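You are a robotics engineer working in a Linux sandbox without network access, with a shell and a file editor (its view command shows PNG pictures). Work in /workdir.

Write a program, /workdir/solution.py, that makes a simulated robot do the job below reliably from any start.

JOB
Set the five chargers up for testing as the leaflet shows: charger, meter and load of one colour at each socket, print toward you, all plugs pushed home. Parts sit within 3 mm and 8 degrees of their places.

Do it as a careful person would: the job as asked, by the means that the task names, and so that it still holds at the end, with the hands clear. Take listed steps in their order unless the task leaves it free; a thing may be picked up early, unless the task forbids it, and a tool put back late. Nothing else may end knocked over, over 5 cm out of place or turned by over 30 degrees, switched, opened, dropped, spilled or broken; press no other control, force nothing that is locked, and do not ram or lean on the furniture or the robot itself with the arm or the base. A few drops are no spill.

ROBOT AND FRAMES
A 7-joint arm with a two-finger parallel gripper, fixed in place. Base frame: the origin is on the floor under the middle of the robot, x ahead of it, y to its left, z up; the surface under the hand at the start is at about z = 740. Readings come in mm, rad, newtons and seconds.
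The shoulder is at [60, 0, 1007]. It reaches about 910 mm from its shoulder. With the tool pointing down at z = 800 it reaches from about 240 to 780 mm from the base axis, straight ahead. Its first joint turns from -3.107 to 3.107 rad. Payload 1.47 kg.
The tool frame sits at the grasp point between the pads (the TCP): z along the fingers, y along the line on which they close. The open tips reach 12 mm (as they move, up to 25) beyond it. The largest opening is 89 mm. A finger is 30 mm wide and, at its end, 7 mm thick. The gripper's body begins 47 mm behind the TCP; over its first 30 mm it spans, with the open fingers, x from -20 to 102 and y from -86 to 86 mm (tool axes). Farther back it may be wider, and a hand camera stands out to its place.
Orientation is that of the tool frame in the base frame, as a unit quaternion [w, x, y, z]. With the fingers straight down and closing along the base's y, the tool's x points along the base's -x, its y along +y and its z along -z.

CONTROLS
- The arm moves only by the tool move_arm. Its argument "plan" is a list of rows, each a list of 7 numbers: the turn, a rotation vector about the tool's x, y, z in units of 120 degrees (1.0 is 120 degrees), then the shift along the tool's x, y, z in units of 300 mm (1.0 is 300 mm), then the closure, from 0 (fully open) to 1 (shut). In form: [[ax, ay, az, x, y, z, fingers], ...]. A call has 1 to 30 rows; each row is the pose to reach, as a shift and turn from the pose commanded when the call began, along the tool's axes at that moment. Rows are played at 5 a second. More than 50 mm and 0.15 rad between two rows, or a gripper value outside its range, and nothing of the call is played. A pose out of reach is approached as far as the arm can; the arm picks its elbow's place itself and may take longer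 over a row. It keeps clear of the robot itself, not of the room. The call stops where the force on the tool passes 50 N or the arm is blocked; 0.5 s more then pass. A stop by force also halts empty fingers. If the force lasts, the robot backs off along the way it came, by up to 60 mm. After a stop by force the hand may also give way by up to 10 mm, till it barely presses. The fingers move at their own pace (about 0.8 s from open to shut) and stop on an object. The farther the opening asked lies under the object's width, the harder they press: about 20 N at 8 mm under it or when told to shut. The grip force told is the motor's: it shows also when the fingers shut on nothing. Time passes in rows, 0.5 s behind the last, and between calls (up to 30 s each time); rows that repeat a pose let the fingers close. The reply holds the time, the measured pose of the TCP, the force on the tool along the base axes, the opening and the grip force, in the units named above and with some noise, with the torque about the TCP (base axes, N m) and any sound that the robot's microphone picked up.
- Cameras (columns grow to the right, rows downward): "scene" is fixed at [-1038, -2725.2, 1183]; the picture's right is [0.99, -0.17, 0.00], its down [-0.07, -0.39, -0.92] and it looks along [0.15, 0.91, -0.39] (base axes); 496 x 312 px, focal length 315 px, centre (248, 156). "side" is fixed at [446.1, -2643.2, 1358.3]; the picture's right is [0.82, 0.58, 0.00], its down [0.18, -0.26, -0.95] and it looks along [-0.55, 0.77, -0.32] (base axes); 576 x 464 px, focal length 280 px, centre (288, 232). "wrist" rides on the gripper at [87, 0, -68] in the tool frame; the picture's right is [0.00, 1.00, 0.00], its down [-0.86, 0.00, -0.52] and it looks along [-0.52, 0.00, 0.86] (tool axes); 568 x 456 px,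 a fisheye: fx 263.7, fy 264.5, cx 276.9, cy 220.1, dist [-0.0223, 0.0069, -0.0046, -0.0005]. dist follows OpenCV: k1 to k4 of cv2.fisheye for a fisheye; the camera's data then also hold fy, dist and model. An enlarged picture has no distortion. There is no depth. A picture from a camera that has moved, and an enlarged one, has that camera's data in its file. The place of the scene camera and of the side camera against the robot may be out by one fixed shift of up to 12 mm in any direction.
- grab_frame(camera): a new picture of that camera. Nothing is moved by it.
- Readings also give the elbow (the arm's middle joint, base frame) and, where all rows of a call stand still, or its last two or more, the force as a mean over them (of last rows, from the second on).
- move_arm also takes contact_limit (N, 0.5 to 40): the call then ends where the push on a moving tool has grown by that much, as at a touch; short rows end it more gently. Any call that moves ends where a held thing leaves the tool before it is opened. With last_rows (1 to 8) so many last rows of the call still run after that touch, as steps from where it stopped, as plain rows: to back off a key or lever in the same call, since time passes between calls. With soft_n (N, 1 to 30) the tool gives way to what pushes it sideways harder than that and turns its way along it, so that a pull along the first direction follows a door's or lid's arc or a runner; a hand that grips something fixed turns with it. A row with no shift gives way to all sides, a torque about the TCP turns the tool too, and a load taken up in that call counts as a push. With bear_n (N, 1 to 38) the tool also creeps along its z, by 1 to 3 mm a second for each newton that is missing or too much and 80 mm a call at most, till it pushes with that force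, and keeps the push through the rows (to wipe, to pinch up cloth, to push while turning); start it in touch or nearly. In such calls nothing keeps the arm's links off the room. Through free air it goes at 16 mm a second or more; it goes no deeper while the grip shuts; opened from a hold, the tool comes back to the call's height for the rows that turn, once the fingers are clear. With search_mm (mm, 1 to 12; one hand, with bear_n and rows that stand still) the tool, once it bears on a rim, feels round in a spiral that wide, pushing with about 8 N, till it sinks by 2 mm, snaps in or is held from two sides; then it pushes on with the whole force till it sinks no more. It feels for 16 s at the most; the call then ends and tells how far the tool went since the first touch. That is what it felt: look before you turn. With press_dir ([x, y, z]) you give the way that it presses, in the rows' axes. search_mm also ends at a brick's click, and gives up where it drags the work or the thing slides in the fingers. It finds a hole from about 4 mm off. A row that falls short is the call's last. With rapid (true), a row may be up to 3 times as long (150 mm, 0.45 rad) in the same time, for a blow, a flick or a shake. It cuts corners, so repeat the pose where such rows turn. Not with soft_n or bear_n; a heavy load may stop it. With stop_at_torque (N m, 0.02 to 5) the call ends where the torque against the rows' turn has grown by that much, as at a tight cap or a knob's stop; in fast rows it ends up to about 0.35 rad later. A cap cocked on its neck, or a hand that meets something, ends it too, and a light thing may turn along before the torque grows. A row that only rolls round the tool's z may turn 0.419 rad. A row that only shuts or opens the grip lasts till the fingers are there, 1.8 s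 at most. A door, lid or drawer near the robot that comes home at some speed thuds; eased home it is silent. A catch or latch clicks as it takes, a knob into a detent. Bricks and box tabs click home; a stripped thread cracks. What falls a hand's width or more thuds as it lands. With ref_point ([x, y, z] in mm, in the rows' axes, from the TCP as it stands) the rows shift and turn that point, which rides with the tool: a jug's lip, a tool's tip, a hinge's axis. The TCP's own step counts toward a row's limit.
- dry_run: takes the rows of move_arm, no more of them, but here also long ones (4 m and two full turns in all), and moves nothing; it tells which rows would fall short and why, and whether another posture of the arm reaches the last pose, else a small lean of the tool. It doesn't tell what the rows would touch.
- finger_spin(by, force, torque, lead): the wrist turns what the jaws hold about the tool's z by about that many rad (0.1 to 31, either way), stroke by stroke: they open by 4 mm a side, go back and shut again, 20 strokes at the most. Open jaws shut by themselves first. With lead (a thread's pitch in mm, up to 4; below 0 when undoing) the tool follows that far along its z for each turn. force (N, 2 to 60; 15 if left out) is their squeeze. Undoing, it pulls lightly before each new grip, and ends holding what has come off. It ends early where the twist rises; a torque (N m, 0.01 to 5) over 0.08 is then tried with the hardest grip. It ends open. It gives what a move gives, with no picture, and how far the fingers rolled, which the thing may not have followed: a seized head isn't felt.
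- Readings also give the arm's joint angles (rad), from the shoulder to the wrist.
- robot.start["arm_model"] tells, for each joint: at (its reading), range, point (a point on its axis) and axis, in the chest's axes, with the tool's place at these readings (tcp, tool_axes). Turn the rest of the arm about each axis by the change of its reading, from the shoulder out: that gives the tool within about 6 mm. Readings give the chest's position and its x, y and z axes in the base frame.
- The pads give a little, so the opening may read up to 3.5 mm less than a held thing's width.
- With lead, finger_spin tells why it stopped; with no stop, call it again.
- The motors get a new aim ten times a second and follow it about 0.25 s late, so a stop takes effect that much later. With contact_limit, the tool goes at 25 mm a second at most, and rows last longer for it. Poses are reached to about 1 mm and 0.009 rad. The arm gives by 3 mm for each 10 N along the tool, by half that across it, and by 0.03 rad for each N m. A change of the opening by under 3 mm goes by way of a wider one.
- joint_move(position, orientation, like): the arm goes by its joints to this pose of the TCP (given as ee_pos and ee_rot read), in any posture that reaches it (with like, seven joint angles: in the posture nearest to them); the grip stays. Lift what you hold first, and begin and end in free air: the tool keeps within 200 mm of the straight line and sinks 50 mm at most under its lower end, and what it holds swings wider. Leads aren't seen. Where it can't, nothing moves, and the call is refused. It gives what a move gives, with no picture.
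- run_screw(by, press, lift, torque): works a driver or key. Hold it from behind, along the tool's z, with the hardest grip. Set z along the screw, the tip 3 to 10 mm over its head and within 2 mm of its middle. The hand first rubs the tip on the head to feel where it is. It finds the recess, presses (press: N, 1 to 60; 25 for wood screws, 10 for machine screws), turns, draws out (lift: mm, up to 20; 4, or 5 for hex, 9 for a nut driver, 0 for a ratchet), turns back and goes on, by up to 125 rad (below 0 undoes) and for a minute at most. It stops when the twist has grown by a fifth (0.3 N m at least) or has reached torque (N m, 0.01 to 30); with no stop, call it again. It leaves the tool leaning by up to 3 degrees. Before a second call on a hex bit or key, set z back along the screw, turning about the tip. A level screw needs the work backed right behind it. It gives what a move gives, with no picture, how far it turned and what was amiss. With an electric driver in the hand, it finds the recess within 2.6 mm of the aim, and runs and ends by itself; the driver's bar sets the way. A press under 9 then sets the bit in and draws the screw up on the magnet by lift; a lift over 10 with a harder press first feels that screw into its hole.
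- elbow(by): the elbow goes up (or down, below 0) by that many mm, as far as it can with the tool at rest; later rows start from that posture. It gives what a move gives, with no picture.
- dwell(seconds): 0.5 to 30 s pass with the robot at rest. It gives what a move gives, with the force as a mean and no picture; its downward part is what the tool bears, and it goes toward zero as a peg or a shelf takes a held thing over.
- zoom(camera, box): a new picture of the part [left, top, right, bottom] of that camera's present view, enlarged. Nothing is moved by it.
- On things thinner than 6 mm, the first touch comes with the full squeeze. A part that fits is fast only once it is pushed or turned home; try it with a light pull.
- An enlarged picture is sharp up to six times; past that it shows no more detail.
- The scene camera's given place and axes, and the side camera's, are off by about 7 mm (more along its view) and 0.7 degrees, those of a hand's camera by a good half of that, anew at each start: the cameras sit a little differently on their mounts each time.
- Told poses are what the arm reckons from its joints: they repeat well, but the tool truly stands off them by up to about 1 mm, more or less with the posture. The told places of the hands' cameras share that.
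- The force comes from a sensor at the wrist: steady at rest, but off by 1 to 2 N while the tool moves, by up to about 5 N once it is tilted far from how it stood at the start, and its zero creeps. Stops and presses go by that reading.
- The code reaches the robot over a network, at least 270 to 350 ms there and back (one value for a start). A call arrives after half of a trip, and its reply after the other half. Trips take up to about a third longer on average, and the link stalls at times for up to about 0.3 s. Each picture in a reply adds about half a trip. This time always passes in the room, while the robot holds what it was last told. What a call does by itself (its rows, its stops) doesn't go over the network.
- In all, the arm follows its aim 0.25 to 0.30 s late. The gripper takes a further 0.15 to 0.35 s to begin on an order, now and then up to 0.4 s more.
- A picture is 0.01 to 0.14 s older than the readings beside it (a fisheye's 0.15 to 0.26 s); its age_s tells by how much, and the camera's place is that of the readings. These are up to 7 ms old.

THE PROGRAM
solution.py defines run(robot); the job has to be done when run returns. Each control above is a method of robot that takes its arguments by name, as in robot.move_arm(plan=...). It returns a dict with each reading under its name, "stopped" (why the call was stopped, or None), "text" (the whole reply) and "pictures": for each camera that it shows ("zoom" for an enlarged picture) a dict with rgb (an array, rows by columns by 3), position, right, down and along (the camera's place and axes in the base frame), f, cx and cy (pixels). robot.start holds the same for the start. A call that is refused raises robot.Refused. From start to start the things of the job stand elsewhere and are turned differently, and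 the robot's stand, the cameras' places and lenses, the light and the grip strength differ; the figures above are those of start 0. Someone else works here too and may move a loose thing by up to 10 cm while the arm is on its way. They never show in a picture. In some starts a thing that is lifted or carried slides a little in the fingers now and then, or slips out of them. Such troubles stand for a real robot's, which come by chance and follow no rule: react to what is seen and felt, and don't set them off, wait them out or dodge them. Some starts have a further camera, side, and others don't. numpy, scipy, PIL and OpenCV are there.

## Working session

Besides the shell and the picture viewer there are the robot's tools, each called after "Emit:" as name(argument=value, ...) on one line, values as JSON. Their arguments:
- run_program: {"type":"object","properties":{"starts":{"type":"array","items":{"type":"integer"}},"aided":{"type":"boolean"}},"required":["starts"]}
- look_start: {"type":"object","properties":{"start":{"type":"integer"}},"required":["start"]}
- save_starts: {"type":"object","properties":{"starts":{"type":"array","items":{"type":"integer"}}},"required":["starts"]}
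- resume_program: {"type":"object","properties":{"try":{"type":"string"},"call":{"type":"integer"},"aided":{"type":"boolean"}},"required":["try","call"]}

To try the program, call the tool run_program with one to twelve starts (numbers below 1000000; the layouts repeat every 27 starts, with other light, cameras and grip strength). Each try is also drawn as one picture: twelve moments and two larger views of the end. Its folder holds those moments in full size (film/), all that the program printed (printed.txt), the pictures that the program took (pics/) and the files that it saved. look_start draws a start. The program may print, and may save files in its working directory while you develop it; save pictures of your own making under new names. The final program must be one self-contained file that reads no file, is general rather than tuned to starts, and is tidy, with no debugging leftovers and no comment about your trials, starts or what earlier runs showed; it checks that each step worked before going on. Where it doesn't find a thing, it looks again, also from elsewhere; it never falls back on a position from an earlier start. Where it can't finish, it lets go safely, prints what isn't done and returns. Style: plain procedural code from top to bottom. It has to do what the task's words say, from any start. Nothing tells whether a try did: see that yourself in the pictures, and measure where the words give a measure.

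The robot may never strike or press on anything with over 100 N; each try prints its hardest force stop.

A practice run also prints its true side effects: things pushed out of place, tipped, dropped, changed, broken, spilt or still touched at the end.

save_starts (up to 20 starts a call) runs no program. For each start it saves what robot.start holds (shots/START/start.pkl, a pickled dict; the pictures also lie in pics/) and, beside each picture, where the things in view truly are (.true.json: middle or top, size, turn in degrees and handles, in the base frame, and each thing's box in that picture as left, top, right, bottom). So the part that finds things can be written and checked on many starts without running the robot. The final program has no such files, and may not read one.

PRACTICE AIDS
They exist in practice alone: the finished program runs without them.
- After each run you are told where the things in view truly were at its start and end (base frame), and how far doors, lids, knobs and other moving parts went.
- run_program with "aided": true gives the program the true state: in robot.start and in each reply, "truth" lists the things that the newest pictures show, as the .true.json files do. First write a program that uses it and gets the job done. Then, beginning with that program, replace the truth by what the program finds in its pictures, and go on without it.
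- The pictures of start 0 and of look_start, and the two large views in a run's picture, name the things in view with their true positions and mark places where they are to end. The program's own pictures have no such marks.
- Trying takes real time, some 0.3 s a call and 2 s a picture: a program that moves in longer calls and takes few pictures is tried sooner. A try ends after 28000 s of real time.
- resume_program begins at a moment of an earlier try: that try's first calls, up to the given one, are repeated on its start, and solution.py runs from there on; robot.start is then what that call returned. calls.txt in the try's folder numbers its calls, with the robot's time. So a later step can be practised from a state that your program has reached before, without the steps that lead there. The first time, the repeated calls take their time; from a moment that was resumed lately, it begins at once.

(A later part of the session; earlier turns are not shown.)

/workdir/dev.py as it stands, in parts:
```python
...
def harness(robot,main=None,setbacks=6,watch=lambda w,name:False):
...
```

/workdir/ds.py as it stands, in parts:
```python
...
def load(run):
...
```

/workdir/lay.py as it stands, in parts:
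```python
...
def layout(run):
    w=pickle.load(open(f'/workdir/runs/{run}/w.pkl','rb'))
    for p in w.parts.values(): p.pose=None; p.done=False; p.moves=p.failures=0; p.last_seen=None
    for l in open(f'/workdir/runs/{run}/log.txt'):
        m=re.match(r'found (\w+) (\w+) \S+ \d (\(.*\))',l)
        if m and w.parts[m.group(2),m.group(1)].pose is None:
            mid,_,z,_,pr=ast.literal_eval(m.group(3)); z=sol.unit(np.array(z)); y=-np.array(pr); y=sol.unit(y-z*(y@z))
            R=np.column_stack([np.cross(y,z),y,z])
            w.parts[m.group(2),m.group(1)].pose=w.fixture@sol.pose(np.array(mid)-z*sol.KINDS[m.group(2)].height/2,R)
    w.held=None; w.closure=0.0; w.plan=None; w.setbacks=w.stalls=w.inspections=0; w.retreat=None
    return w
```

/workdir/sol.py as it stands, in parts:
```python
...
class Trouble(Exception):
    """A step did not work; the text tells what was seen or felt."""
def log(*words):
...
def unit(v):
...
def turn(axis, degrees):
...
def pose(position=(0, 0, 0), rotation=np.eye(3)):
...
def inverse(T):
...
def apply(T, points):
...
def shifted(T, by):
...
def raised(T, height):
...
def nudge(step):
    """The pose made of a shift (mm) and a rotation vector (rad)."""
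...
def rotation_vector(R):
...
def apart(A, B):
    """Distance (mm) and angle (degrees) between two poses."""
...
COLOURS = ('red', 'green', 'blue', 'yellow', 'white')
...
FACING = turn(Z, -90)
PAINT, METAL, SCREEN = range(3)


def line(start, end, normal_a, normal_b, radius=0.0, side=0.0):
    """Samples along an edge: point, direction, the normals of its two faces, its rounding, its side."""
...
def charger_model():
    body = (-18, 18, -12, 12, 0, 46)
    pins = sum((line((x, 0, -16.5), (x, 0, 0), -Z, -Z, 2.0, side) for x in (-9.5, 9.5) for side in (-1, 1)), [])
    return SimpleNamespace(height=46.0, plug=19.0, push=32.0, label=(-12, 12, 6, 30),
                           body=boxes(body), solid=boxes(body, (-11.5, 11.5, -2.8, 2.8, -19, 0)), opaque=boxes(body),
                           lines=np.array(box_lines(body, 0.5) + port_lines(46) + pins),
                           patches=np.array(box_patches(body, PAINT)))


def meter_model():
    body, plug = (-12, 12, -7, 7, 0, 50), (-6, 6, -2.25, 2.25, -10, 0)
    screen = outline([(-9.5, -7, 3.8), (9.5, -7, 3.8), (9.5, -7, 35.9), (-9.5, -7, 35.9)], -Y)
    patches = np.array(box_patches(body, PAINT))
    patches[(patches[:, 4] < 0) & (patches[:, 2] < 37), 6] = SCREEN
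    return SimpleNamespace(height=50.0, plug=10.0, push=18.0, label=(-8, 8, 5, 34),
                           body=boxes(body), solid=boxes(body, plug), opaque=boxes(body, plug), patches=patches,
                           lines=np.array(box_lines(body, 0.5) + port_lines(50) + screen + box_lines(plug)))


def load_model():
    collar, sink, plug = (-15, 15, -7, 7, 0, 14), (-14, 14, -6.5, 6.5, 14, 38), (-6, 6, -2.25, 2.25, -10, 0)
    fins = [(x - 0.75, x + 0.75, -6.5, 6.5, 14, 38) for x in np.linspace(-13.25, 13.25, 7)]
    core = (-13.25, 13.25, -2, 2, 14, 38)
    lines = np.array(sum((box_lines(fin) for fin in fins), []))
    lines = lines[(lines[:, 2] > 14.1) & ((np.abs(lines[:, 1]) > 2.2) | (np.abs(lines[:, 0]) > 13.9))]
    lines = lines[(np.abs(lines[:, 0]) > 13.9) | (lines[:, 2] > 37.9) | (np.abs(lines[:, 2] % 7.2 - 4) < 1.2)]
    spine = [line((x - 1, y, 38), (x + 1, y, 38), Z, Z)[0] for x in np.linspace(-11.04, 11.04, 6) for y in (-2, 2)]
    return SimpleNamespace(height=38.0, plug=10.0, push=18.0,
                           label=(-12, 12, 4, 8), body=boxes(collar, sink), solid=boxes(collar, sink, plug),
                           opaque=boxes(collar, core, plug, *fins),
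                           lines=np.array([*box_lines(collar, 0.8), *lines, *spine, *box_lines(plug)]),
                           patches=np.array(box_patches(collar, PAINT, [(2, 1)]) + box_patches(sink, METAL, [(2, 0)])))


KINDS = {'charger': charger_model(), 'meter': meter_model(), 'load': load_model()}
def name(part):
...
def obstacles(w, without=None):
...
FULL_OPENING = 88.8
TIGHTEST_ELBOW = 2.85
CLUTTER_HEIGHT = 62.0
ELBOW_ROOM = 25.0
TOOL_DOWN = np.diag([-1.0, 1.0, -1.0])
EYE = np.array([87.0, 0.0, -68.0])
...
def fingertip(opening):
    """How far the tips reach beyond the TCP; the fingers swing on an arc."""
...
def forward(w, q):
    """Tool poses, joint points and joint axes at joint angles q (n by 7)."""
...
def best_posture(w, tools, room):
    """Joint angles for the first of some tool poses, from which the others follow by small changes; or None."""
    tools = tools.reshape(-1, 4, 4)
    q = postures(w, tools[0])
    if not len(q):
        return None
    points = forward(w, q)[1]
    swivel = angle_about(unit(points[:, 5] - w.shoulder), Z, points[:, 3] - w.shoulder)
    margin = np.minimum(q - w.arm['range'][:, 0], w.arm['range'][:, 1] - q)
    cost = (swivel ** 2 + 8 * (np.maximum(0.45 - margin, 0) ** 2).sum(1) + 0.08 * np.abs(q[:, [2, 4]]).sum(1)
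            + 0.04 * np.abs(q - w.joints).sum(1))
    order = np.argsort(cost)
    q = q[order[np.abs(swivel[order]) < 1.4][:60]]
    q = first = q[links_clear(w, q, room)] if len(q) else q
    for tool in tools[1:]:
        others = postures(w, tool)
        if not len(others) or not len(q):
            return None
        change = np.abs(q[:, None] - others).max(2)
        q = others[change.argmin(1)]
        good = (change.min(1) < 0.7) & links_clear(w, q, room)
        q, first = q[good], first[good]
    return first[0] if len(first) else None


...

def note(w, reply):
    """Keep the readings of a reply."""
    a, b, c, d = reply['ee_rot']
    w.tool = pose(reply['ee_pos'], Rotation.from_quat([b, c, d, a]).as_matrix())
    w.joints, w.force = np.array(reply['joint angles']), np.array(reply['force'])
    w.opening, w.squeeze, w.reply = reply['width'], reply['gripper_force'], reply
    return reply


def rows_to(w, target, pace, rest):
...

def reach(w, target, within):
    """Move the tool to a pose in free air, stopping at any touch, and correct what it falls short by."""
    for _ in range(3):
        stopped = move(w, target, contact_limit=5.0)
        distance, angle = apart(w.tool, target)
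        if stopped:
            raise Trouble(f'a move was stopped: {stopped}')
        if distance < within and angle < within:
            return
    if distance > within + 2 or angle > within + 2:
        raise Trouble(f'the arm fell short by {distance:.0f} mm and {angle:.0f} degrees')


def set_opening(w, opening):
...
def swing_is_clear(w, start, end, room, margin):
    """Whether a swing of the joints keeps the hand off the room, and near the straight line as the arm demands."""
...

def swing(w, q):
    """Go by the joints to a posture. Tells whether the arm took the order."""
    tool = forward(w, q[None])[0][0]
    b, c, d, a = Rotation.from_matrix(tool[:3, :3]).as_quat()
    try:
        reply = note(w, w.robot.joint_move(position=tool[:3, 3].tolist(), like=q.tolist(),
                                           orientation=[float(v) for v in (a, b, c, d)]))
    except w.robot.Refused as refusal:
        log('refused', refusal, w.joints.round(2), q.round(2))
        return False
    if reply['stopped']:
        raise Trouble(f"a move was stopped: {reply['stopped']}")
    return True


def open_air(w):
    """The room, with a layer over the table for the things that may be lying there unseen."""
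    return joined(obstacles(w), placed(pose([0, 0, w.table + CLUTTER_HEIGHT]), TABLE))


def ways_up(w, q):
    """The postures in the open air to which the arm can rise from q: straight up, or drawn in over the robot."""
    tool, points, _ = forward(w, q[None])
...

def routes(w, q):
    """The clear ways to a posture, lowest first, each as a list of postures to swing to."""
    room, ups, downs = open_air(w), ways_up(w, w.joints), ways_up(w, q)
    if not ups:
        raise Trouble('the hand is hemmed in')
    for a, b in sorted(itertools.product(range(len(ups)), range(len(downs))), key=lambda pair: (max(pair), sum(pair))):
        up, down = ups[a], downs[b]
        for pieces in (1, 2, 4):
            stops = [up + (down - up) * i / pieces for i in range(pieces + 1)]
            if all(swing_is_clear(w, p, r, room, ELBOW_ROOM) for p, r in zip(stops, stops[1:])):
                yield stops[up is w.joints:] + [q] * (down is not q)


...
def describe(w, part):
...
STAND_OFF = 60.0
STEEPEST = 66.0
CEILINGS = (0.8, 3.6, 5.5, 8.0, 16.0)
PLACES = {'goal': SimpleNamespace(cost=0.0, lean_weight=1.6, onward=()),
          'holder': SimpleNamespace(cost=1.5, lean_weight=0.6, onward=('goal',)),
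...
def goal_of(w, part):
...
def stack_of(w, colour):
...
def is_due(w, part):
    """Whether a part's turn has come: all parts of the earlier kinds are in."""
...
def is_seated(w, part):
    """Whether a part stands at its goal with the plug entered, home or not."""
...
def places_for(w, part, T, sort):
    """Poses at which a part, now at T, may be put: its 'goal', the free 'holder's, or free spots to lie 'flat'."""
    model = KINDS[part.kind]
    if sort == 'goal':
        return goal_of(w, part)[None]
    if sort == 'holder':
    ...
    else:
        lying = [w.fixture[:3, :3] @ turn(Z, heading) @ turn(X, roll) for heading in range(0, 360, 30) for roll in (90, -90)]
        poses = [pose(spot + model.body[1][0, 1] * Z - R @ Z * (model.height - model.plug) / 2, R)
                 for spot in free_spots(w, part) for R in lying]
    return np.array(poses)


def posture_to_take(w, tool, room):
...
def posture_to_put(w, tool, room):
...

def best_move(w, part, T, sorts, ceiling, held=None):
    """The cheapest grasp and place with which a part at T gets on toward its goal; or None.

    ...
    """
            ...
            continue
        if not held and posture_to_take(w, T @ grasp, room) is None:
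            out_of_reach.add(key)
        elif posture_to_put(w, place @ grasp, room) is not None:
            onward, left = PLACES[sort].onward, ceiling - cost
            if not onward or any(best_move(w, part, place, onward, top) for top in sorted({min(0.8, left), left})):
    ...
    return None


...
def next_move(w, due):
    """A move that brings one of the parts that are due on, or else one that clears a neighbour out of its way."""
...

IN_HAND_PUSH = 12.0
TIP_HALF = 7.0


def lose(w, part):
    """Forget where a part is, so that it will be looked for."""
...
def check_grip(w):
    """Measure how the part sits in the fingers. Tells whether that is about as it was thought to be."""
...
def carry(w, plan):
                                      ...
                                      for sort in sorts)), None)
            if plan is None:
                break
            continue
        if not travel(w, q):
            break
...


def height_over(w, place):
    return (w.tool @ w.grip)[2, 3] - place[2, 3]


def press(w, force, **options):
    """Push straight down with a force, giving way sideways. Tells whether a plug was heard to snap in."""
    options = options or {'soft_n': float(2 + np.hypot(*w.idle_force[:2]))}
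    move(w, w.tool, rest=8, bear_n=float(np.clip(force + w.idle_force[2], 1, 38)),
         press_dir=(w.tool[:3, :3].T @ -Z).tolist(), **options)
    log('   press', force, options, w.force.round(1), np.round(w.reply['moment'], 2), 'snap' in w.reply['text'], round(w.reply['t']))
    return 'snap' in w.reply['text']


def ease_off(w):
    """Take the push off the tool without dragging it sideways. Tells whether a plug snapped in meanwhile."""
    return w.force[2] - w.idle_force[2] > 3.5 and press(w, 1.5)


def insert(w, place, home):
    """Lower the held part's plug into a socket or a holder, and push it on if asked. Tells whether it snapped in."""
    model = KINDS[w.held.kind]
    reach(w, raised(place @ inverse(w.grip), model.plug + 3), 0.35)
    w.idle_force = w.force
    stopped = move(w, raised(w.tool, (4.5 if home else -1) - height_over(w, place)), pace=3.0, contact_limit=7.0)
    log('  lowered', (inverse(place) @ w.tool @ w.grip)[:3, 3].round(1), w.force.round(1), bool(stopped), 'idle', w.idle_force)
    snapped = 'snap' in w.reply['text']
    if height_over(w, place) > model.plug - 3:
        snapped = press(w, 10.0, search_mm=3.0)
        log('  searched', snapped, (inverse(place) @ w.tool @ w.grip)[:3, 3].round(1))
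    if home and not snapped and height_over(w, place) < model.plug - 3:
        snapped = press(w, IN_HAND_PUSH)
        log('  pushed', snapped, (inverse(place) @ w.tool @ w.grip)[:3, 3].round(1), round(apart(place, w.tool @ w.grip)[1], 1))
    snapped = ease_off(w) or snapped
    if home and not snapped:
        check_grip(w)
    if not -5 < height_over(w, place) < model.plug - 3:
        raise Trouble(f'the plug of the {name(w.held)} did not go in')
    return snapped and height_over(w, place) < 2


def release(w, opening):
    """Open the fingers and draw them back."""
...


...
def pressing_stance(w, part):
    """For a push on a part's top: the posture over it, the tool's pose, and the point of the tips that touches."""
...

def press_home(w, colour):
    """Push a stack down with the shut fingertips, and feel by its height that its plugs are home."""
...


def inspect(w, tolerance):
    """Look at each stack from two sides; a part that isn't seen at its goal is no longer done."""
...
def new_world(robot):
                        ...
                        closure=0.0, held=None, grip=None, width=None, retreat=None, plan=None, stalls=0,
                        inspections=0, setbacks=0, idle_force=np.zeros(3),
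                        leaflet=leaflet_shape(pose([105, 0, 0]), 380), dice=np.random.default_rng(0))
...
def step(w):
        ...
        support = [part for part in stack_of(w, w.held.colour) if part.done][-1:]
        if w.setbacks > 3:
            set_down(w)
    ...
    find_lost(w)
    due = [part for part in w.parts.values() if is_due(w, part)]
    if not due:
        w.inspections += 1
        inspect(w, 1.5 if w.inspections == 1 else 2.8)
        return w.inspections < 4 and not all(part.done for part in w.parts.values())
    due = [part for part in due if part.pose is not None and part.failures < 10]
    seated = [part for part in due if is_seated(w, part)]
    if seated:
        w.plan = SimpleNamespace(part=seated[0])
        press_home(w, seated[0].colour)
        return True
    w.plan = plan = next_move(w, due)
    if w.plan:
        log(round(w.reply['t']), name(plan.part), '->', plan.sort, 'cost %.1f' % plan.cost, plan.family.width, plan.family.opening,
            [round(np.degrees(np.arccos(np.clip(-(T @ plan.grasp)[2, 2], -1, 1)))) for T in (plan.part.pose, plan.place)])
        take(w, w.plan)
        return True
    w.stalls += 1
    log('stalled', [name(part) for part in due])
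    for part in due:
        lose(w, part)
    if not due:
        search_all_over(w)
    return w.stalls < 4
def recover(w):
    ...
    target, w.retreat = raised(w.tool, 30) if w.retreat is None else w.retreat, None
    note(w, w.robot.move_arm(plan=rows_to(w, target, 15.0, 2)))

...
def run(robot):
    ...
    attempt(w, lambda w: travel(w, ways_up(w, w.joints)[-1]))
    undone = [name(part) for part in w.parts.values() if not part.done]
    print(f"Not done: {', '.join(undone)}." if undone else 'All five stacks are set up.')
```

```bash
cd /workdir && python3 - <<'EOF'
def sub(p,old,new):
    s=open(p).read(); assert s.count(old)==1,(p,old,s.count(old)); open(p,'w').write(s.replace(old,new))
def between(p,a,b,new):
    s=open(p).read(); i=s.index(a); j=s.index(b,i) if b else len(s); open(p,'w').write(s[:i]+new+s[j:])
# models
sub('src/b_models.py',"height=46.0, plug=19.0, push=32.0, label=(-12, 12, 6, 30),","height=46.0, plug=19.0, pushes=MAINS_PUSHES, label=(-12, 12, 6, 30),")
sub('src/b_models.py',"height=50.0, plug=10.0, push=18.0, label","height=50.0, plug=10.0, pushes=USB_PUSHES, label")
sub('src/b_models.py',"""height=38.0, plug=10.0, push=18.0,
                           label=(-12, 12, 4, 8), body=""","""height=38.0, plug=10.0, pushes=USB_PUSHES, label=(-12, 12, 4, 8),
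                           body=""")
sub('src/b_models.py',"PAINT, METAL, SCREEN = range(3)\n","MAINS_PUSHES = (4.0, 18.0, 27.0, 32.0, 38.0)\nUSB_PUSHES = (3.0, 4.5, 6.0, 8.0, 12.0, 18.0)\nPAINT, METAL, SCREEN = range(3)\n")
# arm
sub('src/c_arm.py',"TIGHTEST_ELBOW = 2.85\n","TIGHTEST_ELBOW = 2.85\nSTRAIGHT_WRIST = 0.25\nJOINT_STIFFNESS = np.array([1.5, 1.5, 1.0, 1.0, 1.0, 0.8, 0.8]) * 1e6\n")
sub('src/c_arm.py',"            + 0.04 * np.abs(q - w.joints).sum(1))","            + 0.04 * np.abs(q - w.joints).sum(1) + 0.8 * (q[:, 5] < STRAIGHT_WRIST))")
between('src/c_arm.py','def note(','def reach(','''def pushing_way(w):
    """The direction in which the springy arm has to be sent so that it presses straight down."""
    tool, points, axes = forward(w, w.joints[None])
    levers = np.cross(axes[0], tool[0, :3, 3] - points[0])
    return -unit((levers.T / JOINT_STIFFNESS) @ levers[:, 2] + 0.2 * Z)


def note(w, reply):
    """Keep the readings of a reply, count the plugs that snapped in, and note the socket at which any popped out."""
    a, b, c, d = reply['ee_rot']
    w.tool = pose(reply['ee_pos'], Rotation.from_quat([b, c, d, a]).as_matrix())
    w.joints, w.force = np.array(reply['joint angles']), np.array(reply['force'])
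    w.opening, w.squeeze, w.reply = reply['width'], reply['gripper_force'], reply
    sounds = reply['text'].partition('heard')[2].partition('\\n')[0]
    w.snaps += sounds.count('snap')
    if 'pop' in sounds and w.sockets:
        across = apply(inverse(w.fixture), w.tool[:3, 3])[1]
        w.popped[min(w.sockets, key=lambda colour: abs(w.sockets[colour] - across))] += sounds.count('pop')
    return reply


def play(w, path, **options):
    """Lead the tool through some poses. Returns why it was stopped, or None."""
    rows = [[*map(float, rotation_vector(step[:3, :3]) / np.radians(120)), *map(float, step[:3, 3] / 300), w.closure]
            for step in inverse(w.tool) @ path]
    return note(w, w.robot.move_arm(plan=rows, **options))['stopped']


def straight(start, target, pace=15.0, rest=2):
    """The poses along a straight line, a pace (mm) apart, with the last one repeated."""
    step = inverse(start) @ target
    step = np.r_[step[:3, 3], rotation_vector(step[:3, :3])]
    count = int(np.clip(np.ceil(max(np.linalg.norm(step[:3]) / pace, np.linalg.norm(step[3:]) / 0.1)), 1, 30 - rest))
    return start @ nudge(np.outer(np.minimum(np.arange(1, count + rest + 1) / count, 1), step))


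def check_hold(w, stopped):
    if w.held and (w.opening < w.width - 4 or 'left the tool' in (stopped or '')):
        raise Trouble(f'the {name(w.held)} slipped out of the fingers')


def move(w, target, pace=15.0, rest=2, **options):
    """Move the tool along a straight line. Returns why it was stopped, or None."""
    stopped = play(w, straight(w.tool, target, pace, rest), **options)
    check_hold(w, stopped)
    return stopped


''')
between('src/c_arm.py','def swing(w, q)','def open_air','''def swing(w, q):
    """Go by the joints to a posture; where the arm refuses that, lead the tool along the same path by rows."""
    count = int(np.abs(q - w.joints).sum() / 0.06) + 1
    path = forward(w, w.joints + np.linspace(0, 1, count + 1)[1:, None] * (q - w.joints))[0]
    b, c, d, a = Rotation.from_matrix(path[-1, :3, :3]).as_quat()
    try:
        stopped = note(w, w.robot.joint_move(position=path[-1, :3, 3].tolist(), like=q.tolist(),
                                             orientation=[float(v) for v in (a, b, c, d)]))['stopped']
    except w.robot.Refused:
        log('refused', w.joints.round(2), q.round(2))
        for piece in np.array_split(path, count // 7 + 1):
            stopped = play(w, np.concatenate([straight(w.tool, piece[0], 45.0, 0), piece[1:]]))
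            if stopped or max(apart(w.tool, piece[-1])) > 20:
                stopped = stopped or 'the arm fell short'
                break
        log('led', w.joints.round(2), apart(w.tool, path[-1]))
    check_hold(w, stopped)
    if stopped:
        raise Trouble(f'a move was stopped: {stopped}')


''')
between('src/c_arm.py','def routes(',None,'''def route(w, q):
    """The lowest clear way to a posture, as a list of postures to swing to; or None."""
    room, ups, downs = open_air(w), ways_up(w, w.joints), ways_up(w, q)
    if not ups:
        raise Trouble('the hand is hemmed in')
    for a, b in sorted(itertools.product(range(len(ups)), range(len(downs))), key=lambda pair: (max(pair), sum(pair))):
        up, down = ups[a], downs[b]
        for pieces in (1, 2, 4):
            stops = [up + (down - up) * i / pieces for i in range(pieces + 1)]
            if all(swing_is_clear(w, p, r, room, ELBOW_ROOM) for p, r in zip(stops, stops[1:])):
                return stops[up is w.joints:] + [q] * (down is not q)
    return None


def travel(w, q):
    """Bring the arm to a posture through the open air. Tells whether there was a way."""
    stops = None if q is None else route(w, q)
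    for stop in stops or []:
        swing(w, stop)
    return stops is not None
''')
# planner
sub('src/g_plan.py',"""        lying = [w.fixture[:3, :3] @ turn(Z, heading) @ turn(X, roll) for heading in range(0, 360, 30) for roll in (90, -90)]
        poses = [pose(spot + model.body[1][0, 1] * Z - R @ Z * (model.height - model.plug) / 2, R)
                 for spot in free_spots(w, part) for R in lying]
""","""        sides = [turn(X, 90), turn(X, -90)] + [turn(Y, -90 * np.sign(T[2, 0]))] * int(abs(T[2, 0]) > 0.7)
        lying = [w.fixture[:3, :3] @ turn(Z, heading) @ side for heading in range(0, 360, 30) for side in sides]
        poses = [pose(spot + np.abs(R[2]) @ model.body[1][0] * Z - R @ Z * (model.height - model.plug) / 2, R)
                 for spot in free_spots(w, part) for R in lying]
""")
sub('src/g_plan.py',"""        if not held and posture_to_take(w, T @ grasp, room) is None:
            out_of_reach.add(key)
        elif posture_to_put(w, place @ grasp, room) is not None:
""","""        least_bend = STRAIGHT_WRIST if cost + AWKWARD > ceiling else -np.inf
        if not held and not is_bent(posture_to_take(w, T @ grasp, room), least_bend):
            out_of_reach.add(key)
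        elif is_bent(posture_to_put(w, place @ grasp, room), least_bend):
""")
sub('src/g_plan.py',"def best_move(","""def is_bent(q, least):
    \"\"\"Whether there is a posture, and its wrist is bent down by at least so much.\"\"\"
    return q is not None and q[5] > least


def best_move(""")
sub('src/g_plan.py',"STEEPEST = 66.0\n","STEEPEST = 66.0\nAWKWARD = 2.5\n")
# handling
between('src/h_act.py','def height_over','def release','''def height_over(w, place):
    return (w.tool @ w.grip)[2, 3] - place[2, 3]


def press(w, force, **options):
    """Bear straight down with a force, giving way sideways."""
    options = options or {'soft_n': float(2 + np.hypot(*w.idle_force[:2]))}
    move(w, w.tool, rest=8, bear_n=float(np.clip(force + w.idle_force[2], 1, 38)),
         press_dir=(w.tool[:3, :3].T @ -Z).tolist(), **options)


def ease_off(w):
    """Take the push off the tool without dragging it sideways."""
    if w.force[2] - w.idle_force[2] > 3.5:
        press(w, 1.5)


def insert(w, place, home):
    """Lower the held part's plug into a socket or a holder. Tells whether it snapped in.

    A load is only entered: pushed home in the fingers, it would prise the meter loose.
    """
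    model = KINDS[w.held.kind]
    reach(w, raised(place @ inverse(w.grip), model.plug + 3), 0.35)
    snaps, w.idle_force = w.snaps, w.force
    stopped = move(w, raised(w.tool, (4.0 if home else -1) - height_over(w, place)), pace=2.5, contact_limit=7.0)
    log('  lowered', (inverse(place) @ w.tool @ w.grip)[:3, 3].round(1), w.force.round(1), bool(stopped), 'idle', w.idle_force)
    if w.snaps == snaps and height_over(w, place) > model.plug - 3:
        press(w, 10.0, search_mm=3.0)
        log('  searched', w.snaps - snaps, (inverse(place) @ w.tool @ w.grip)[:3, 3].round(1))
    if home and w.held.kind != 'load' and w.snaps == snaps and height_over(w, place) < model.plug - 3:
        press(w, IN_HAND_PUSH)
        log('  pushed', w.snaps - snaps, (inverse(place) @ w.tool @ w.grip)[:3, 3].round(1), round(apart(place, w.tool @ w.grip)[1], 1))
    ease_off(w)
    if w.snaps > snaps:
        return True
    if home:
        check_grip(w)
    if not -5 < height_over(w, place) < model.plug - 3:
        raise Trouble(f'the plug of the {name(w.held)} did not go in')
    return False


''')
between('src/h_act.py','def press_home','def inspect','''def press_home(w, part):
    """Push a seated part down with the shut fingertips, no harder than it takes to make its plug snap in."""
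    model, (q, tool, tip) = KINDS[part.kind], pressing_stance(w, part)
    set_opening(w, 0)
    if not travel(w, q):
        raise Trouble(f'there is no clear way to the {name(part)}')
    way = pushing_way(w)
    reach(w, shifted(tool, -(model.plug + 3) * way), 1.0)
    snaps, w.idle_force = w.snaps, w.force
    for force in model.pushes:
        if force > LIGHT_PUSH:
            press(w, force)
        elif not move(w, shifted(tool, (force + 3) * way), pace=1.0, contact_limit=force):
            break
        log('  pressed', force, w.snaps - snaps, (apply(w.tool, tip) - apply(tool, tip)).round(1), w.force.round(1))
        if w.snaps > snaps or (force >= LIGHT_PUSH and (apply(w.tool, tip) - apply(tool, tip))[2] < 1):
            break
    ease_off(w)
    height = (apply(w.tool, tip) - apply(tool, tip))[2]
    reach(w, raised(w.tool, STAND_OFF), 3.0)
    if not -3 < height < (2.5 if w.snaps > snaps else 1.0):
        lose(w, part)
        raise Trouble(f'the {name(part)} did not go home')
    part.pose, part.done = goal_of(w, part), True


def reseat_meter(w, meter):
    """Reach down over the load, grip the meter under it and push it lightly. Tells how many plugs snapped in."""
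    thickness, room = 2 * KINDS['meter'].body[1][0, 1], obstacles(w)
    tools = [goal_of(w, meter) @ pose([0, 0, 28 + fingertip(thickness)], turn(Z, heading) @ TOOL_DOWN)
             for heading in (0, 180)]
    options = [(tool, best_posture(w, raised(tool, np.array([90.0, 0.0])), room)) for tool in tools]
    set_opening(w, 2 * thickness)
    tool = next((tool for tool, q in options if travel(w, q)), None)
    if tool is None:
        raise Trouble(f'there is no clear way to the {name(meter)}')
    snaps, w.retreat = w.snaps, w.tool
    reach(w, raised(tool, 30), 0.6)
    reach(w, tool, 0.5)
    try:
        set_opening(w, 0)
        if w.snaps == snaps:
            move(w, shifted(w.tool, 7 * pushing_way(w)), pace=1.0, contact_limit=5.0)
    finally:
        set_opening(w, 2 * thickness)
    reach(w, w.retreat, 3.0)
    w.retreat = None
    return w.snaps - snaps


def fasten(w, colour):
    """Make good the plugs of a stack that were heard to pop out."""
    count, (charger, meter, load) = w.popped[colour], stack_of(w, colour)
    meter.failures += 1
    if not load.done:
        (meter if meter.done else charger).done = False
    elif reseat_meter(w, meter) < count:
        load.done = False
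    log('  fastened', colour, count, load.done)
    w.popped[colour] -= count


''')
sub('src/h_act.py',"IN_HAND_PUSH = 12.0\n","IN_HAND_PUSH = 12.0\nLIGHT_PUSH = 8.0\n")
sub('src/z_main.py',"inspections=0, setbacks=0, idle_force=np.zeros(3),","inspections=0, setbacks=0, idle_force=np.zeros(3), sockets=None, snaps=0,\n                        popped=dict.fromkeys(COLOURS, 0),")
between('src/z_main.py',"    due = [part for part in w.parts.values() if is_due(w, part)]","    w.plan = plan = next_move","""    due = [part for part in w.parts.values() if is_due(w, part)]
    ready = [part for part in due if part.pose is not None and part.failures < 10]
    seated = [part for part in ready if is_seated(w, part)]
    if seated:
        w.plan = SimpleNamespace(part=seated[0])
        press_home(w, seated[0])
        return True
    loose = [colour for colour in COLOURS if w.popped[colour] and w.parts['meter', colour].failures < 10]
    if loose:
        fasten(w, loose[0])
        return True
    if not due:
        w.inspections += 1
        inspect(w, 1.5 if w.inspections == 1 else 2.8)
        return w.inspections < 4 and not all(part.done and not w.popped[part.colour] for part in w.parts.values())
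""")
sub('src/z_main.py',"w.plan = plan = next_move(w, due)","w.plan = plan = next_move(w, ready)")
sub('src/z_main.py',"""    log('stalled', [name(part) for part in due])
    for part in due:
        lose(w, part)
    if not due:
""","""    log('stalled', [name(part) for part in ready])
    for part in ready:
        lose(w, part)
    if not ready:
""")
sub('src/z_main.py',"    note(w, w.robot.move_arm(plan=rows_to(w, target, 15.0, 2)))","    play(w, straight(w.tool, target))")
sub('src/z_main.py',"if not part.done]\n    print","if not part.done or w.popped[part.colour]]\n    print")
s=open('src/h_act.py').read()
sub('src/h_act.py',"""            if plan is None:
                break
            continue""","""            if plan is None:
                w.setbacks = PATIENCE
                break
            continue""")
sub('src/h_act.py',"TIP_HALF = 7.0\n","TIP_HALF = 7.0\nPATIENCE = 4\n")
sub('src/z_main.py',"if w.setbacks > 3:","if w.setbacks >= PATIENCE:")
EOF
./build.sh; python3 -m pyflakes sol.py 2>/dev/null; python3 -c "import sol"; grep -n "rows_to\|routes(" sol.py; sed -i 's/w.held=None;/w.held=None; w.snaps=0; w.popped=dict.fromkeys(sol.COLOURS,0);/' lay.py
cat > t26.py <<'EOF'
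import lay,sol,time
from sol import *
w=lay.layout('018_start21')
for p in w.parts.values():
    if p is not w.parts['load','yellow']: p.pose=goal_of(w,p); p.done=True
p=w.parts['load','yellow']
for i in range(3):
    t0=time.time(); plan=next_move(w,[p]); print(plan and (plan.sort,plan.cost,plan.family.width),time.time()-t0)
    if not plan or plan.sort=='goal': break
    p.pose=plan.place; print(describe(w,p))
EOF
timeout 500 python3 t26.py
```

```text
('flat', np.float64(2.4973672344825517), np.float64(14.0)) 26.569726943969727
([-90.0, -155.0, 23.0], 'z', [-0.0, 1.0, 0.0], 'print', [-1.0, 0.0, -0.0])
('holder', np.float64(4.148100528260331), np.float64(13.0)) 2.555645227432251
([-150.0, -130.0, 41.0], 'z', [0.0, 0.0, 1.0], 'print', [-1.0, 0.0, -0.0])
('goal', np.float64(0.05074379725897922), np.float64(28.0)) 0.18240833282470703
```

```bash
cd /workdir && cat > stub.py <<'EOF'
import sys; sys.path.insert(0,'/workdir')
import dev
def run(robot):
    dev.harness(robot,setbacks=9,watch=lambda w,name:name=='zoom' and any(p.moves for p in w.parts.values()))
EOF
cp stub.py solution.py; cat > summ.sh <<'EOF'
#!/bin/bash
# summary of a batch
for d in /workdir/runs/$1_*; do echo "== $(basename $d) $(tail -1 $d/printed.txt | cut -c1-60) pops $(grep -c 'heard.*pop' $d/trace.txt) thuds $(grep -c 'heard.*thud' $d/trace.txt) moves $(grep -c '^[0-9]* .* -> ' $d/log.txt) searches $(grep -c searched $d/log.txt) refused $(grep -c '^refused' $d/log.txt)"; grep "PRINT\|ABORT\|Error\|stalled\|^nothing\|fastened" $d/log.txt | cut -c1-130; done
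EOF
chmod +x summ.sh
```

```text
(no output)
```

Emit:
run_program(starts=[2,3,4,7,15,19,20,24], aided=true)

```text
start 2: the program ran to its end; ended at 1646 s after 795 calls; force stops 0; side effects: none; picture: runs/029_start2/film.png
truly, at the start (base frame, mm): white wall charger middle [295.0, 643.0, 759.0], turned -56.0 degrees; blue wall charger middle [114.0, 537.0, 760.0], turned 74.0 degrees; red wall charger middle [237.0, 558.0, 760.0], turned -40.0 degrees; green wall charger middle [188.0, 440.0, 760.0], turned 49.0 degrees; yellow wall charger middle [64.0, 489.0, 760.0], turned -63.0 degrees; white usb meter middle [250.0, 320.0, 782.0], turned -45.0 degrees; blue usb meter middle [342.0, 228.0, 782.0], turned -45.0 degrees; red usb meter middle [387.0, 182.0, 782.0], turned -45.0 degrees; green usb meter middle [204.0, 366.0, 782.0], turned -45.0 degrees; yellow usb meter middle [296.0, 274.0, 782.0], turned -45.0 degrees; white test load middle [390.0, 57.0, 764.0], turned -71.0 degrees; blue test load middle [435.0, 32.0, 764.0], turned 45.0 degrees; red test load middle [575.0, 194.0, 772.0], turned 156.0 degrees; green test load middle [552.0, 106.0, 772.0], turned 9.0 degrees; yellow test load middle [472.0, 155.0, 755.0], turned 129.0 degrees; grey test board middle [363.0, 342.0, 754.0], turned -45.0 degrees
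truly, at the end (base frame, mm): white wall charger middle [311.0, 471.0, 804.0], turned -45.0 degrees; blue wall charger middle [357.0, 426.0, 804.0], turned -45.0 degrees; red wall charger middle [402.0, 381.0, 804.0], turned -45.0 degrees; green wall charger middle [448.0, 335.0, 804.0], turned -45.0 degrees; yellow wall charger middle [493.0, 290.0, 804.0], turned -45.0 degrees; white usb meter middle [311.0, 471.0, 857.0], turned -46.0 degrees; blue usb meter middle [356.0, 426.0, 856.0], turned -45.0 degrees; red usb meter middle [402.0, 381.0, 856.0], turned -45.0 degrees; green usb meter middle [447.0, 335.0, 856.0], turned -44.0 degrees; yellow usb meter middle [493.0, 290.0, 856.0], turned -44.0 degrees; white test load middle [311.0, 471.0, 901.0], turned -44.0 degrees; blue test load middle [356.0, 426.0, 901.0], turned -46.0 degrees; red test load middle [402.0, 381.0, 901.0], turned -45.0 degrees; green test load middle [447.0, 335.0, 901.0], turned -44.0 degrees; yellow test load middle [472.0, 155.0, 755.0], turned 129.0 degrees
Setback: there is no clear way to the yellow load.
Setback: there is no clear way to the yellow load.
Setback: there is no clear way to the yellow load.
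Setback: there is no clear way to the yellow load.
Setback: there is no clear way to the yellow load.
Setback: there is no clear way to the yellow load.
Setback: there is no clear way to the yellow load.
Setback: there is no clear way to the yellow load.
Setback: there is no clear way to the yellow load.
Setback: there is no clear way to the yellow load.
ABORT setbacks
real 2375 cpu 170 MB 351

start 3: the program ran to its end; ended at 1623 s after 850 calls; force stops 0; side effects: none; picture: runs/029_start3/film.png
truly, at the start (base frame, mm): white wall charger middle [528.0, 255.0, 760.0], turned -37.0 degrees; blue wall charger middle [366.0, 356.0, 752.0], turned -125.0 degrees; red wall charger middle [479.0, 146.0, 760.0], turned -172.0 degrees; green wall charger middle [339.0, 168.0, 760.0], turned -83.0 degrees; yellow wall charger middle [307.0, 251.0, 760.0], turned 21.0 degrees; white usb meter middle [353.0, -50.0, 782.0], turned -90.0 degrees; blue usb meter middle [353.0, -180.0, 782.0], turned -90.0 degrees; red usb meter middle [353.0, -245.0, 782.0], turned -90.0 degrees; green usb meter middle [353.0, 15.0, 782.0], turned -90.0 degrees; yellow usb meter middle [353.0, -115.0, 782.0], turned -90.0 degrees; white test load middle [379.0, -341.0, 772.0], turned 107.0 degrees; blue test load middle [366.0, -537.0, 764.0], turned 93.0 degrees; red test load middle [564.0, -426.0, 755.0], turned 83.0 degrees; green test load middle [493.0, -556.0, 764.0], turned 78.0 degrees; yellow test load middle [420.0, -401.0, 772.0], turned -177.0 degrees; black test strip middle [503.0, -115.0, 769.0], turned -90.0 degrees
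truly, at the end (base frame, mm): white wall charger middle [503.0, 14.0, 804.0], turned -90.0 degrees; blue wall charger middle [503.0, -51.0, 804.0], turned -90.0 degrees; red wall charger middle [503.0, -115.0, 804.0], turned -90.0 degrees; green wall charger middle [503.0, -179.0, 804.0], turned -90.0 degrees; yellow wall charger middle [503.0, -243.0, 804.0], turned -90.0 degrees; white usb meter middle [503.0, 13.0, 856.0], turned -90.0 degrees; blue usb meter middle [503.0, -51.0, 857.0], turned -90.0 degrees; red usb meter middle [503.0, -115.0, 856.0], turned -90.0 degrees; green usb meter middle [503.0, -179.0, 857.0], turned -90.0 degrees; yellow usb meter middle [503.0, -243.0, 856.0], turned -90.0 degrees; white test load middle [503.0, 13.0, 901.0], turned -90.0 degrees; blue test load middle [503.0, -51.0, 901.0], turned -90.0 degrees; red test load middle [503.0, -115.0, 901.0], turned -90.0 degrees; green test load middle [503.0, -179.0, 901.0], turned -90.0 degrees; yellow test load middle [503.0, -243.0, 901.0], turned -90.0 degrees; black test strip middle [503.0, -115.0, 769.0], turned -90.0 degrees
Setback: the red charger slipped out of the fingers.
All five stacks are set up.
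real 2357 cpu 125 MB 343

start 4: the program ran to its end; ended at 1516 s after 784 calls; force stops 1, the hardest at 50 N; side effects: none; picture: runs/029_start4/film.png
truly, at the start (base frame, mm): white wall charger middle [223.0, 668.0, 766.0], turned -154.0 degrees; blue wall charger middle [203.0, 627.0, 782.0], turned -45.0 degrees; red wall charger middle [216.0, 537.0, 760.0], turned -90.0 degrees; green wall charger middle [247.0, 412.0, 760.0], turned -24.0 degrees; yellow wall charger middle [108.0, 520.0, 760.0], turned -31.0 degrees; white usb meter middle [356.0, 356.0, 782.0], turned -45.0 degrees; blue usb meter middle [448.0, 264.0, 782.0], turned -45.0 degrees; red usb meter middle [494.0, 218.0, 782.0], turned -45.0 degrees; green usb meter middle [310.0, 402.0, 782.0], turned -45.0 degrees; yellow usb meter middle [402.0, 310.0, 782.0], turned -45.0 degrees; white test load middle [491.0, 114.0, 764.0], turned 0.0 degrees; blue test load middle [651.0, -4.0, 772.0], turned 72.0 degrees; red test load middle [742.0, 255.0, 772.0], turned -7.0 degrees; green test load middle [724.0, 51.0, 764.0], turned -166.0 degrees; yellow test load middle [605.0, 159.0, 772.0], turned 61.0 degrees; grey test board middle [469.0, 377.0, 754.0], turned -45.0 degrees
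truly, at the end (base frame, mm): white wall charger middle [417.0, 507.0, 804.0], turned -45.0 degrees; blue wall charger middle [462.0, 461.0, 804.0], turned -45.0 degrees; red wall charger middle [508.0, 416.0, 804.0], turned -45.0 degrees; green wall charger middle [553.0, 370.0, 804.0], turned -45.0 degrees; yellow wall charger middle [599.0, 325.0, 803.0], turned -45.0 degrees; white usb meter middle [417.0, 507.0, 856.0], turned -46.0 degrees; blue usb meter middle [463.0, 461.0, 857.0], turned -45.0 degrees; red usb meter middle [508.0, 416.0, 856.0], turned -46.0 degrees; green usb meter middle [553.0, 370.0, 856.0], turned -46.0 degrees; yellow usb meter middle [599.0, 325.0, 856.0], turned -45.0 degrees; white test load middle [417.0, 507.0, 901.0], turned -45.0 degrees; blue test load middle [463.0, 461.0, 901.0], turned -45.0 degrees; red test load middle [508.0, 416.0, 901.0], turned -43.0 degrees; green test load middle [553.0, 371.0, 901.0], turned -45.0 degrees; yellow test load middle [599.0, 325.0, 901.0], turned -46.0 degrees; grey test board middle [469.0, 377.0, 754.0], turned -45.0 degrees
All five stacks are set up.
real 2255 cpu 74 MB 341

start 7: the program ran to its end; ended at 1616 s after 830 calls; force stops 0; side effects: none; picture: runs/029_start7/film.png
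truly, at the start (base frame, mm): white wall charger middle [187.0, 704.0, 760.0], turned 16.0 degrees; blue wall charger middle [96.0, 666.0, 777.0], turned -135.0 degrees; red wall charger middle [222.0, 546.0, 760.0], turned -169.0 degrees; green wall charger middle [175.0, 612.0, 760.0], turned 155.0 degrees; yellow wall charger middle [-1.0, 663.0, 752.0], turned 154.0 degrees; white usb meter middle [285.0, 426.0, 782.0], turned -45.0 degrees; blue usb meter middle [377.0, 334.0, 782.0], turned -45.0 degrees; red usb meter middle [423.0, 288.0, 782.0], turned -45.0 degrees; green usb meter middle [239.0, 472.0, 782.0], turned -45.0 degrees; yellow usb meter middle [331.0, 380.0, 782.0], turned -45.0 degrees; white test load middle [477.0, 180.0, 772.0], turned -49.0 degrees; blue test load middle [561.0, 63.0, 772.0], turned 6.0 degrees; red test load middle [710.0, 257.0, 772.0], turned -123.0 degrees; green test load middle [675.0, 105.0, 764.0], turned 83.0 degrees; yellow test load middle [581.0, 291.0, 772.0], turned -21.0 degrees
truly, at the end (base frame, mm): white wall charger middle [347.0, 577.0, 804.0], turned -45.0 degrees; blue wall charger middle [392.0, 532.0, 804.0], turned -45.0 degrees; red wall charger middle [437.0, 487.0, 804.0], turned -45.0 degrees; green wall charger middle [483.0, 441.0, 804.0], turned -45.0 degrees; yellow wall charger middle [528.0, 396.0, 804.0], turned -45.0 degrees; white usb meter middle [347.0, 577.0, 856.0], turned -46.0 degrees; blue usb meter middle [392.0, 532.0, 856.0], turned -45.0 degrees; red usb meter middle [437.0, 487.0, 856.0], turned -45.0 degrees; green usb meter middle [483.0, 442.0, 856.0], turned -45.0 degrees; yellow usb meter middle [528.0, 396.0, 857.0], turned -45.0 degrees; white test load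 middle [347.0, 577.0, 901.0], turned -44.0 degrees; blue test load middle [392.0, 532.0, 901.0], turned -45.0 degrees; red test load middle [437.0, 487.0, 901.0], turned -45.0 degrees; green test load middle [483.0, 442.0, 901.0], turned -44.0 degrees; yellow test load middle [528.0, 396.0, 901.0], turned -45.0 degrees; grey test board middle [398.0, 448.0, 754.0], turned -45.0 degrees
All five stacks are set up.
real 2361 cpu 149 MB 358

start 15: the program ran to its end; ended at 1679 s after 847 calls; force stops 0; side effects: none; picture: runs/029_start15/film.png
truly, at the start (base frame, mm): white wall charger middle [324.0, 622.0, 757.0], turned -147.0 degrees; red wall charger middle [278.0, 519.0, 760.0], turned -39.0 degrees; green wall charger middle [214.0, 415.0, 770.0], turned -177.0 degrees; yellow wall charger middle [90.0, 540.0, 769.0], turned 60.0 degrees; white usb meter middle [285.0, 285.0, 782.0], turned -45.0 degrees; blue usb meter middle [377.0, 193.0, 782.0], turned -45.0 degrees; red usb meter middle [423.0, 147.0, 782.0], turned -45.0 degrees; green usb meter middle [239.0, 331.0, 782.0], turned -45.0 degrees; yellow usb meter middle [331.0, 239.0, 782.0], turned -45.0 degrees; white test load middle [449.0, 86.0, 772.0], turned -2.0 degrees; blue test load middle [536.0, -45.0, 772.0], turned -168.0 degrees; red test load middle [692.0, 182.0, 772.0], turned 100.0 degrees; green test load middle [585.0, 33.0, 772.0], turned -79.0 degrees; yellow test load middle [595.0, 87.0, 763.0], turned 128.0 degrees; grey test board middle [398.0, 306.0, 754.0], turned -45.0 degrees; black test strip middle [437.0, 345.0, 769.0], turned -45.0 degrees
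truly, at the end (base frame, mm): white wall charger middle [347.0, 436.0, 804.0], turned -45.0 degrees; blue wall charger middle [392.0, 390.0, 804.0], turned -45.0 degrees; red wall charger middle [437.0, 345.0, 804.0], turned -45.0 degrees; green wall charger middle [483.0, 300.0, 804.0], turned -45.0 degrees; yellow wall charger middle [528.0, 255.0, 804.0], turned -45.0 degrees; white usb meter middle [347.0, 436.0, 856.0], turned -45.0 degrees; blue usb meter middle [392.0, 391.0, 856.0], turned -45.0 degrees; red usb meter middle [437.0, 345.0, 856.0], turned -45.0 degrees; green usb meter middle [483.0, 300.0, 856.0], turned -44.0 degrees; yellow usb meter middle [527.0, 255.0, 857.0], turned -45.0 degrees; white test load middle [347.0, 436.0, 901.0], turned -45.0 degrees; blue test load middle [392.0, 391.0, 901.0], turned -45.0 degrees; red test load middle [437.0, 345.0, 901.0], turned -45.0 degrees; green test load middle [483.0, 300.0, 901.0], turned -45.0 degrees; yellow test load middle [526.0, 256.0, 901.0], turned -45.0 degrees; black test strip middle [437.0, 345.0, 769.0], turned -45.0 degrees
All five stacks are set up.
real 2508 cpu 122 MB 349

start 19: the program ran to its end; ended at 1538 s after 817 calls; force stops 0; side effects: none; picture: runs/029_start19/film.png
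truly, at the start (base frame, mm): white wall charger middle [220.0, 688.0, 760.0], turned 144.0 degrees; blue wall charger middle [154.0, 650.0, 766.0], turned 170.0 degrees; red wall charger middle [162.0, 527.0, 781.0], turned 107.0 degrees; green wall charger middle [90.0, 367.0, 757.0], turned -16.0 degrees; yellow wall charger middle [-6.0, 515.0, 760.0], turned -159.0 degrees; white usb meter middle [250.0, 320.0, 782.0], turned -45.0 degrees; blue usb meter middle [342.0, 228.0, 782.0], turned -45.0 degrees; red usb meter middle [387.0, 182.0, 782.0], turned -45.0 degrees; green usb meter middle [204.0, 366.0, 782.0], turned -45.0 degrees; yellow usb meter middle [296.0, 274.0, 782.0], turned -45.0 degrees; blue test load middle [627.0, -4.0, 764.0], turned -158.0 degrees; red test load middle [723.0, 178.0, 772.0], turned -71.0 degrees; grey test board middle [363.0, 342.0, 754.0], turned -45.0 degrees; black test strip middle [402.0, 380.0, 769.0], turned -45.0 degrees
truly, at the end (base frame, mm): white wall charger middle [311.0, 471.0, 804.0], turned -45.0 degrees; blue wall charger middle [356.0, 426.0, 804.0], turned -45.0 degrees; red wall charger middle [402.0, 381.0, 803.0], turned -45.0 degrees; green wall charger middle [447.0, 335.0, 804.0], turned -45.0 degrees; yellow wall charger middle [493.0, 290.0, 804.0], turned -45.0 degrees; white usb meter middle [312.0, 471.0, 857.0], turned -45.0 degrees; blue usb meter middle [356.0, 426.0, 856.0], turned -45.0 degrees; red usb meter middle [402.0, 381.0, 856.0], turned -45.0 degrees; green usb meter middle [447.0, 335.0, 857.0], turned -45.0 degrees; yellow usb meter middle [492.0, 290.0, 857.0], turned -45.0 degrees; white test load middle [312.0, 471.0, 901.0], turned -45.0 degrees; blue test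 load middle [356.0, 426.0, 901.0], turned -45.0 degrees; red test load middle [402.0, 381.0, 901.0], turned -45.0 degrees; green test load middle [447.0, 336.0, 901.0], turned -45.0 degrees; yellow test load middle [492.0, 290.0, 901.0], turned -45.0 degrees; grey test board middle [363.0, 342.0, 754.0], turned -45.0 degrees
All five stacks are set up.
real 2307 cpu 69 MB 342

start 20: the program ran to its end; ended at 1807 s after 966 calls; force stops 0; side effects: none; picture: runs/029_start20/film.png
truly, at the start (base frame, mm): white wall charger middle [270.0, 462.0, 760.0], turned 98.0 degrees; blue wall charger middle [204.0, 486.0, 782.0], turned -45.0 degrees; red wall charger middle [302.0, 331.0, 760.0], turned 167.0 degrees; green wall charger middle [225.0, 417.0, 760.0], turned -164.0 degrees; yellow wall charger middle [76.0, 429.0, 756.0], turned 32.0 degrees; white usb meter middle [356.0, 214.0, 782.0], turned -45.0 degrees; green usb meter middle [310.0, 260.0, 782.0], turned -45.0 degrees; yellow usb meter middle [402.0, 168.0, 782.0], turned -45.0 degrees; white test load middle [539.0, -11.0, 772.0], turned -135.0 degrees; blue test load middle [602.0, -153.0, 764.0], turned 4.0 degrees
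truly, at the end (base frame, mm): white wall charger middle [417.0, 365.0, 804.0], turned -45.0 degrees; blue wall charger middle [463.0, 320.0, 803.0], turned -45.0 degrees; red wall charger middle [508.0, 274.0, 804.0], turned -45.0 degrees; green wall charger middle [553.0, 229.0, 804.0], turned -45.0 degrees; yellow wall charger middle [599.0, 184.0, 804.0], turned -45.0 degrees; white usb meter middle [418.0, 365.0, 857.0], turned -46.0 degrees; blue usb meter middle [463.0, 320.0, 856.0], turned -44.0 degrees; red usb meter middle [508.0, 274.0, 856.0], turned -45.0 degrees; green usb meter middle [553.0, 229.0, 856.0], turned -45.0 degrees; yellow usb meter middle [599.0, 184.0, 856.0], turned -44.0 degrees; white test load middle [418.0, 365.0, 902.0], turned -45.0 degrees; blue test load middle [463.0, 320.0, 901.0], turned -44.0 degrees; red test load middle [508.0, 274.0, 901.0], turned -45.0 degrees; green test load middle [553.0, 229.0, 901.0], turned -44.0 degrees; yellow test load middle [599.0, 184.0, 901.0], turned -46.0 degrees; black test strip middle [508.0, 275.0, 769.0], turned -45.0 degrees
Setback: the plug of the green load did not go in.
Setback: the plug of the green load did not go in.
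Setback: the yellow load is not where it was.
Setback: the yellow load slipped out of the fingers.
Setback: there is no clear way to the yellow load.
All five stacks are set up.
real 2595 cpu 132 MB 341

start 24: the program ran to its end; ended at 1814 s after 928 calls; force stops 0; side effects: none; picture: runs/029_start24/film.png
truly, at the start (base frame, mm): white wall charger middle [326.0, 713.0, 760.0], turned 144.0 degrees; blue wall charger middle [198.0, 701.0, 756.0], turned 26.0 degrees; red wall charger middle [233.0, 554.0, 760.0], turned 97.0 degrees; green wall charger middle [148.0, 477.0, 762.0], turned -93.0 degrees; white usb meter middle [356.0, 356.0, 782.0], turned -45.0 degrees; blue usb meter middle [448.0, 264.0, 782.0], turned -45.0 degrees; red usb meter middle [494.0, 218.0, 782.0], turned -45.0 degrees; green usb meter middle [310.0, 402.0, 782.0], turned -45.0 degrees; yellow usb meter middle [402.0, 310.0, 782.0], turned -45.0 degrees; white test load middle [502.0, 132.0, 755.0], turned 144.0 degrees; blue test load middle [626.0, 8.0, 772.0], turned 178.0 degrees; red test load middle [709.0, 261.0, 772.0], turned -23.0 degrees; green test load middle [754.0, 140.0, 772.0], turned -98.0 degrees; yellow test load middle [592.0, 230.0, 772.0], turned -85.0 degrees; black test strip middle [508.0, 416.0, 769.0], turned -45.0 degrees; grey test board middle [469.0, 377.0, 754.0], turned -45.0 degrees
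truly, at the end (base frame, mm): white wall charger middle [417.0, 507.0, 804.0], turned -45.0 degrees; blue wall charger middle [463.0, 461.0, 804.0], turned -45.0 degrees; red wall charger middle [508.0, 416.0, 804.0], turned -45.0 degrees; green wall charger middle [554.0, 370.0, 804.0], turned -45.0 degrees; yellow wall charger middle [599.0, 325.0, 804.0], turned -45.0 degrees; white usb meter middle [417.0, 506.0, 856.0], turned -45.0 degrees; blue usb meter middle [463.0, 461.0, 856.0], turned -45.0 degrees; red usb meter middle [508.0, 416.0, 856.0], turned -45.0 degrees; green usb meter middle [554.0, 370.0, 856.0], turned -45.0 degrees; yellow usb meter middle [599.0, 325.0, 856.0], turned -45.0 degrees; white test load middle [417.0, 506.0, 901.0], turned -45.0 degrees; blue test load middle [463.0, 461.0, 901.0], turned -45.0 degrees; red test load middle [508.0, 416.0, 901.0], turned -45.0 degrees; green test load middle [554.0, 370.0, 901.0], turned -45.0 degrees; yellow test load middle [598.0, 326.0, 901.0], turned -44.0 degrees; grey test board middle [469.0, 377.0, 754.0], turned -45.0 degrees
truly, parts that move: mailer front wall turns from 90 (shut) to 0 (open) degrees: 0 at the start, 0 to 0 on the way, 0 at the end
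All five stacks are set up.
real 2671 cpu 77 MB 342
```

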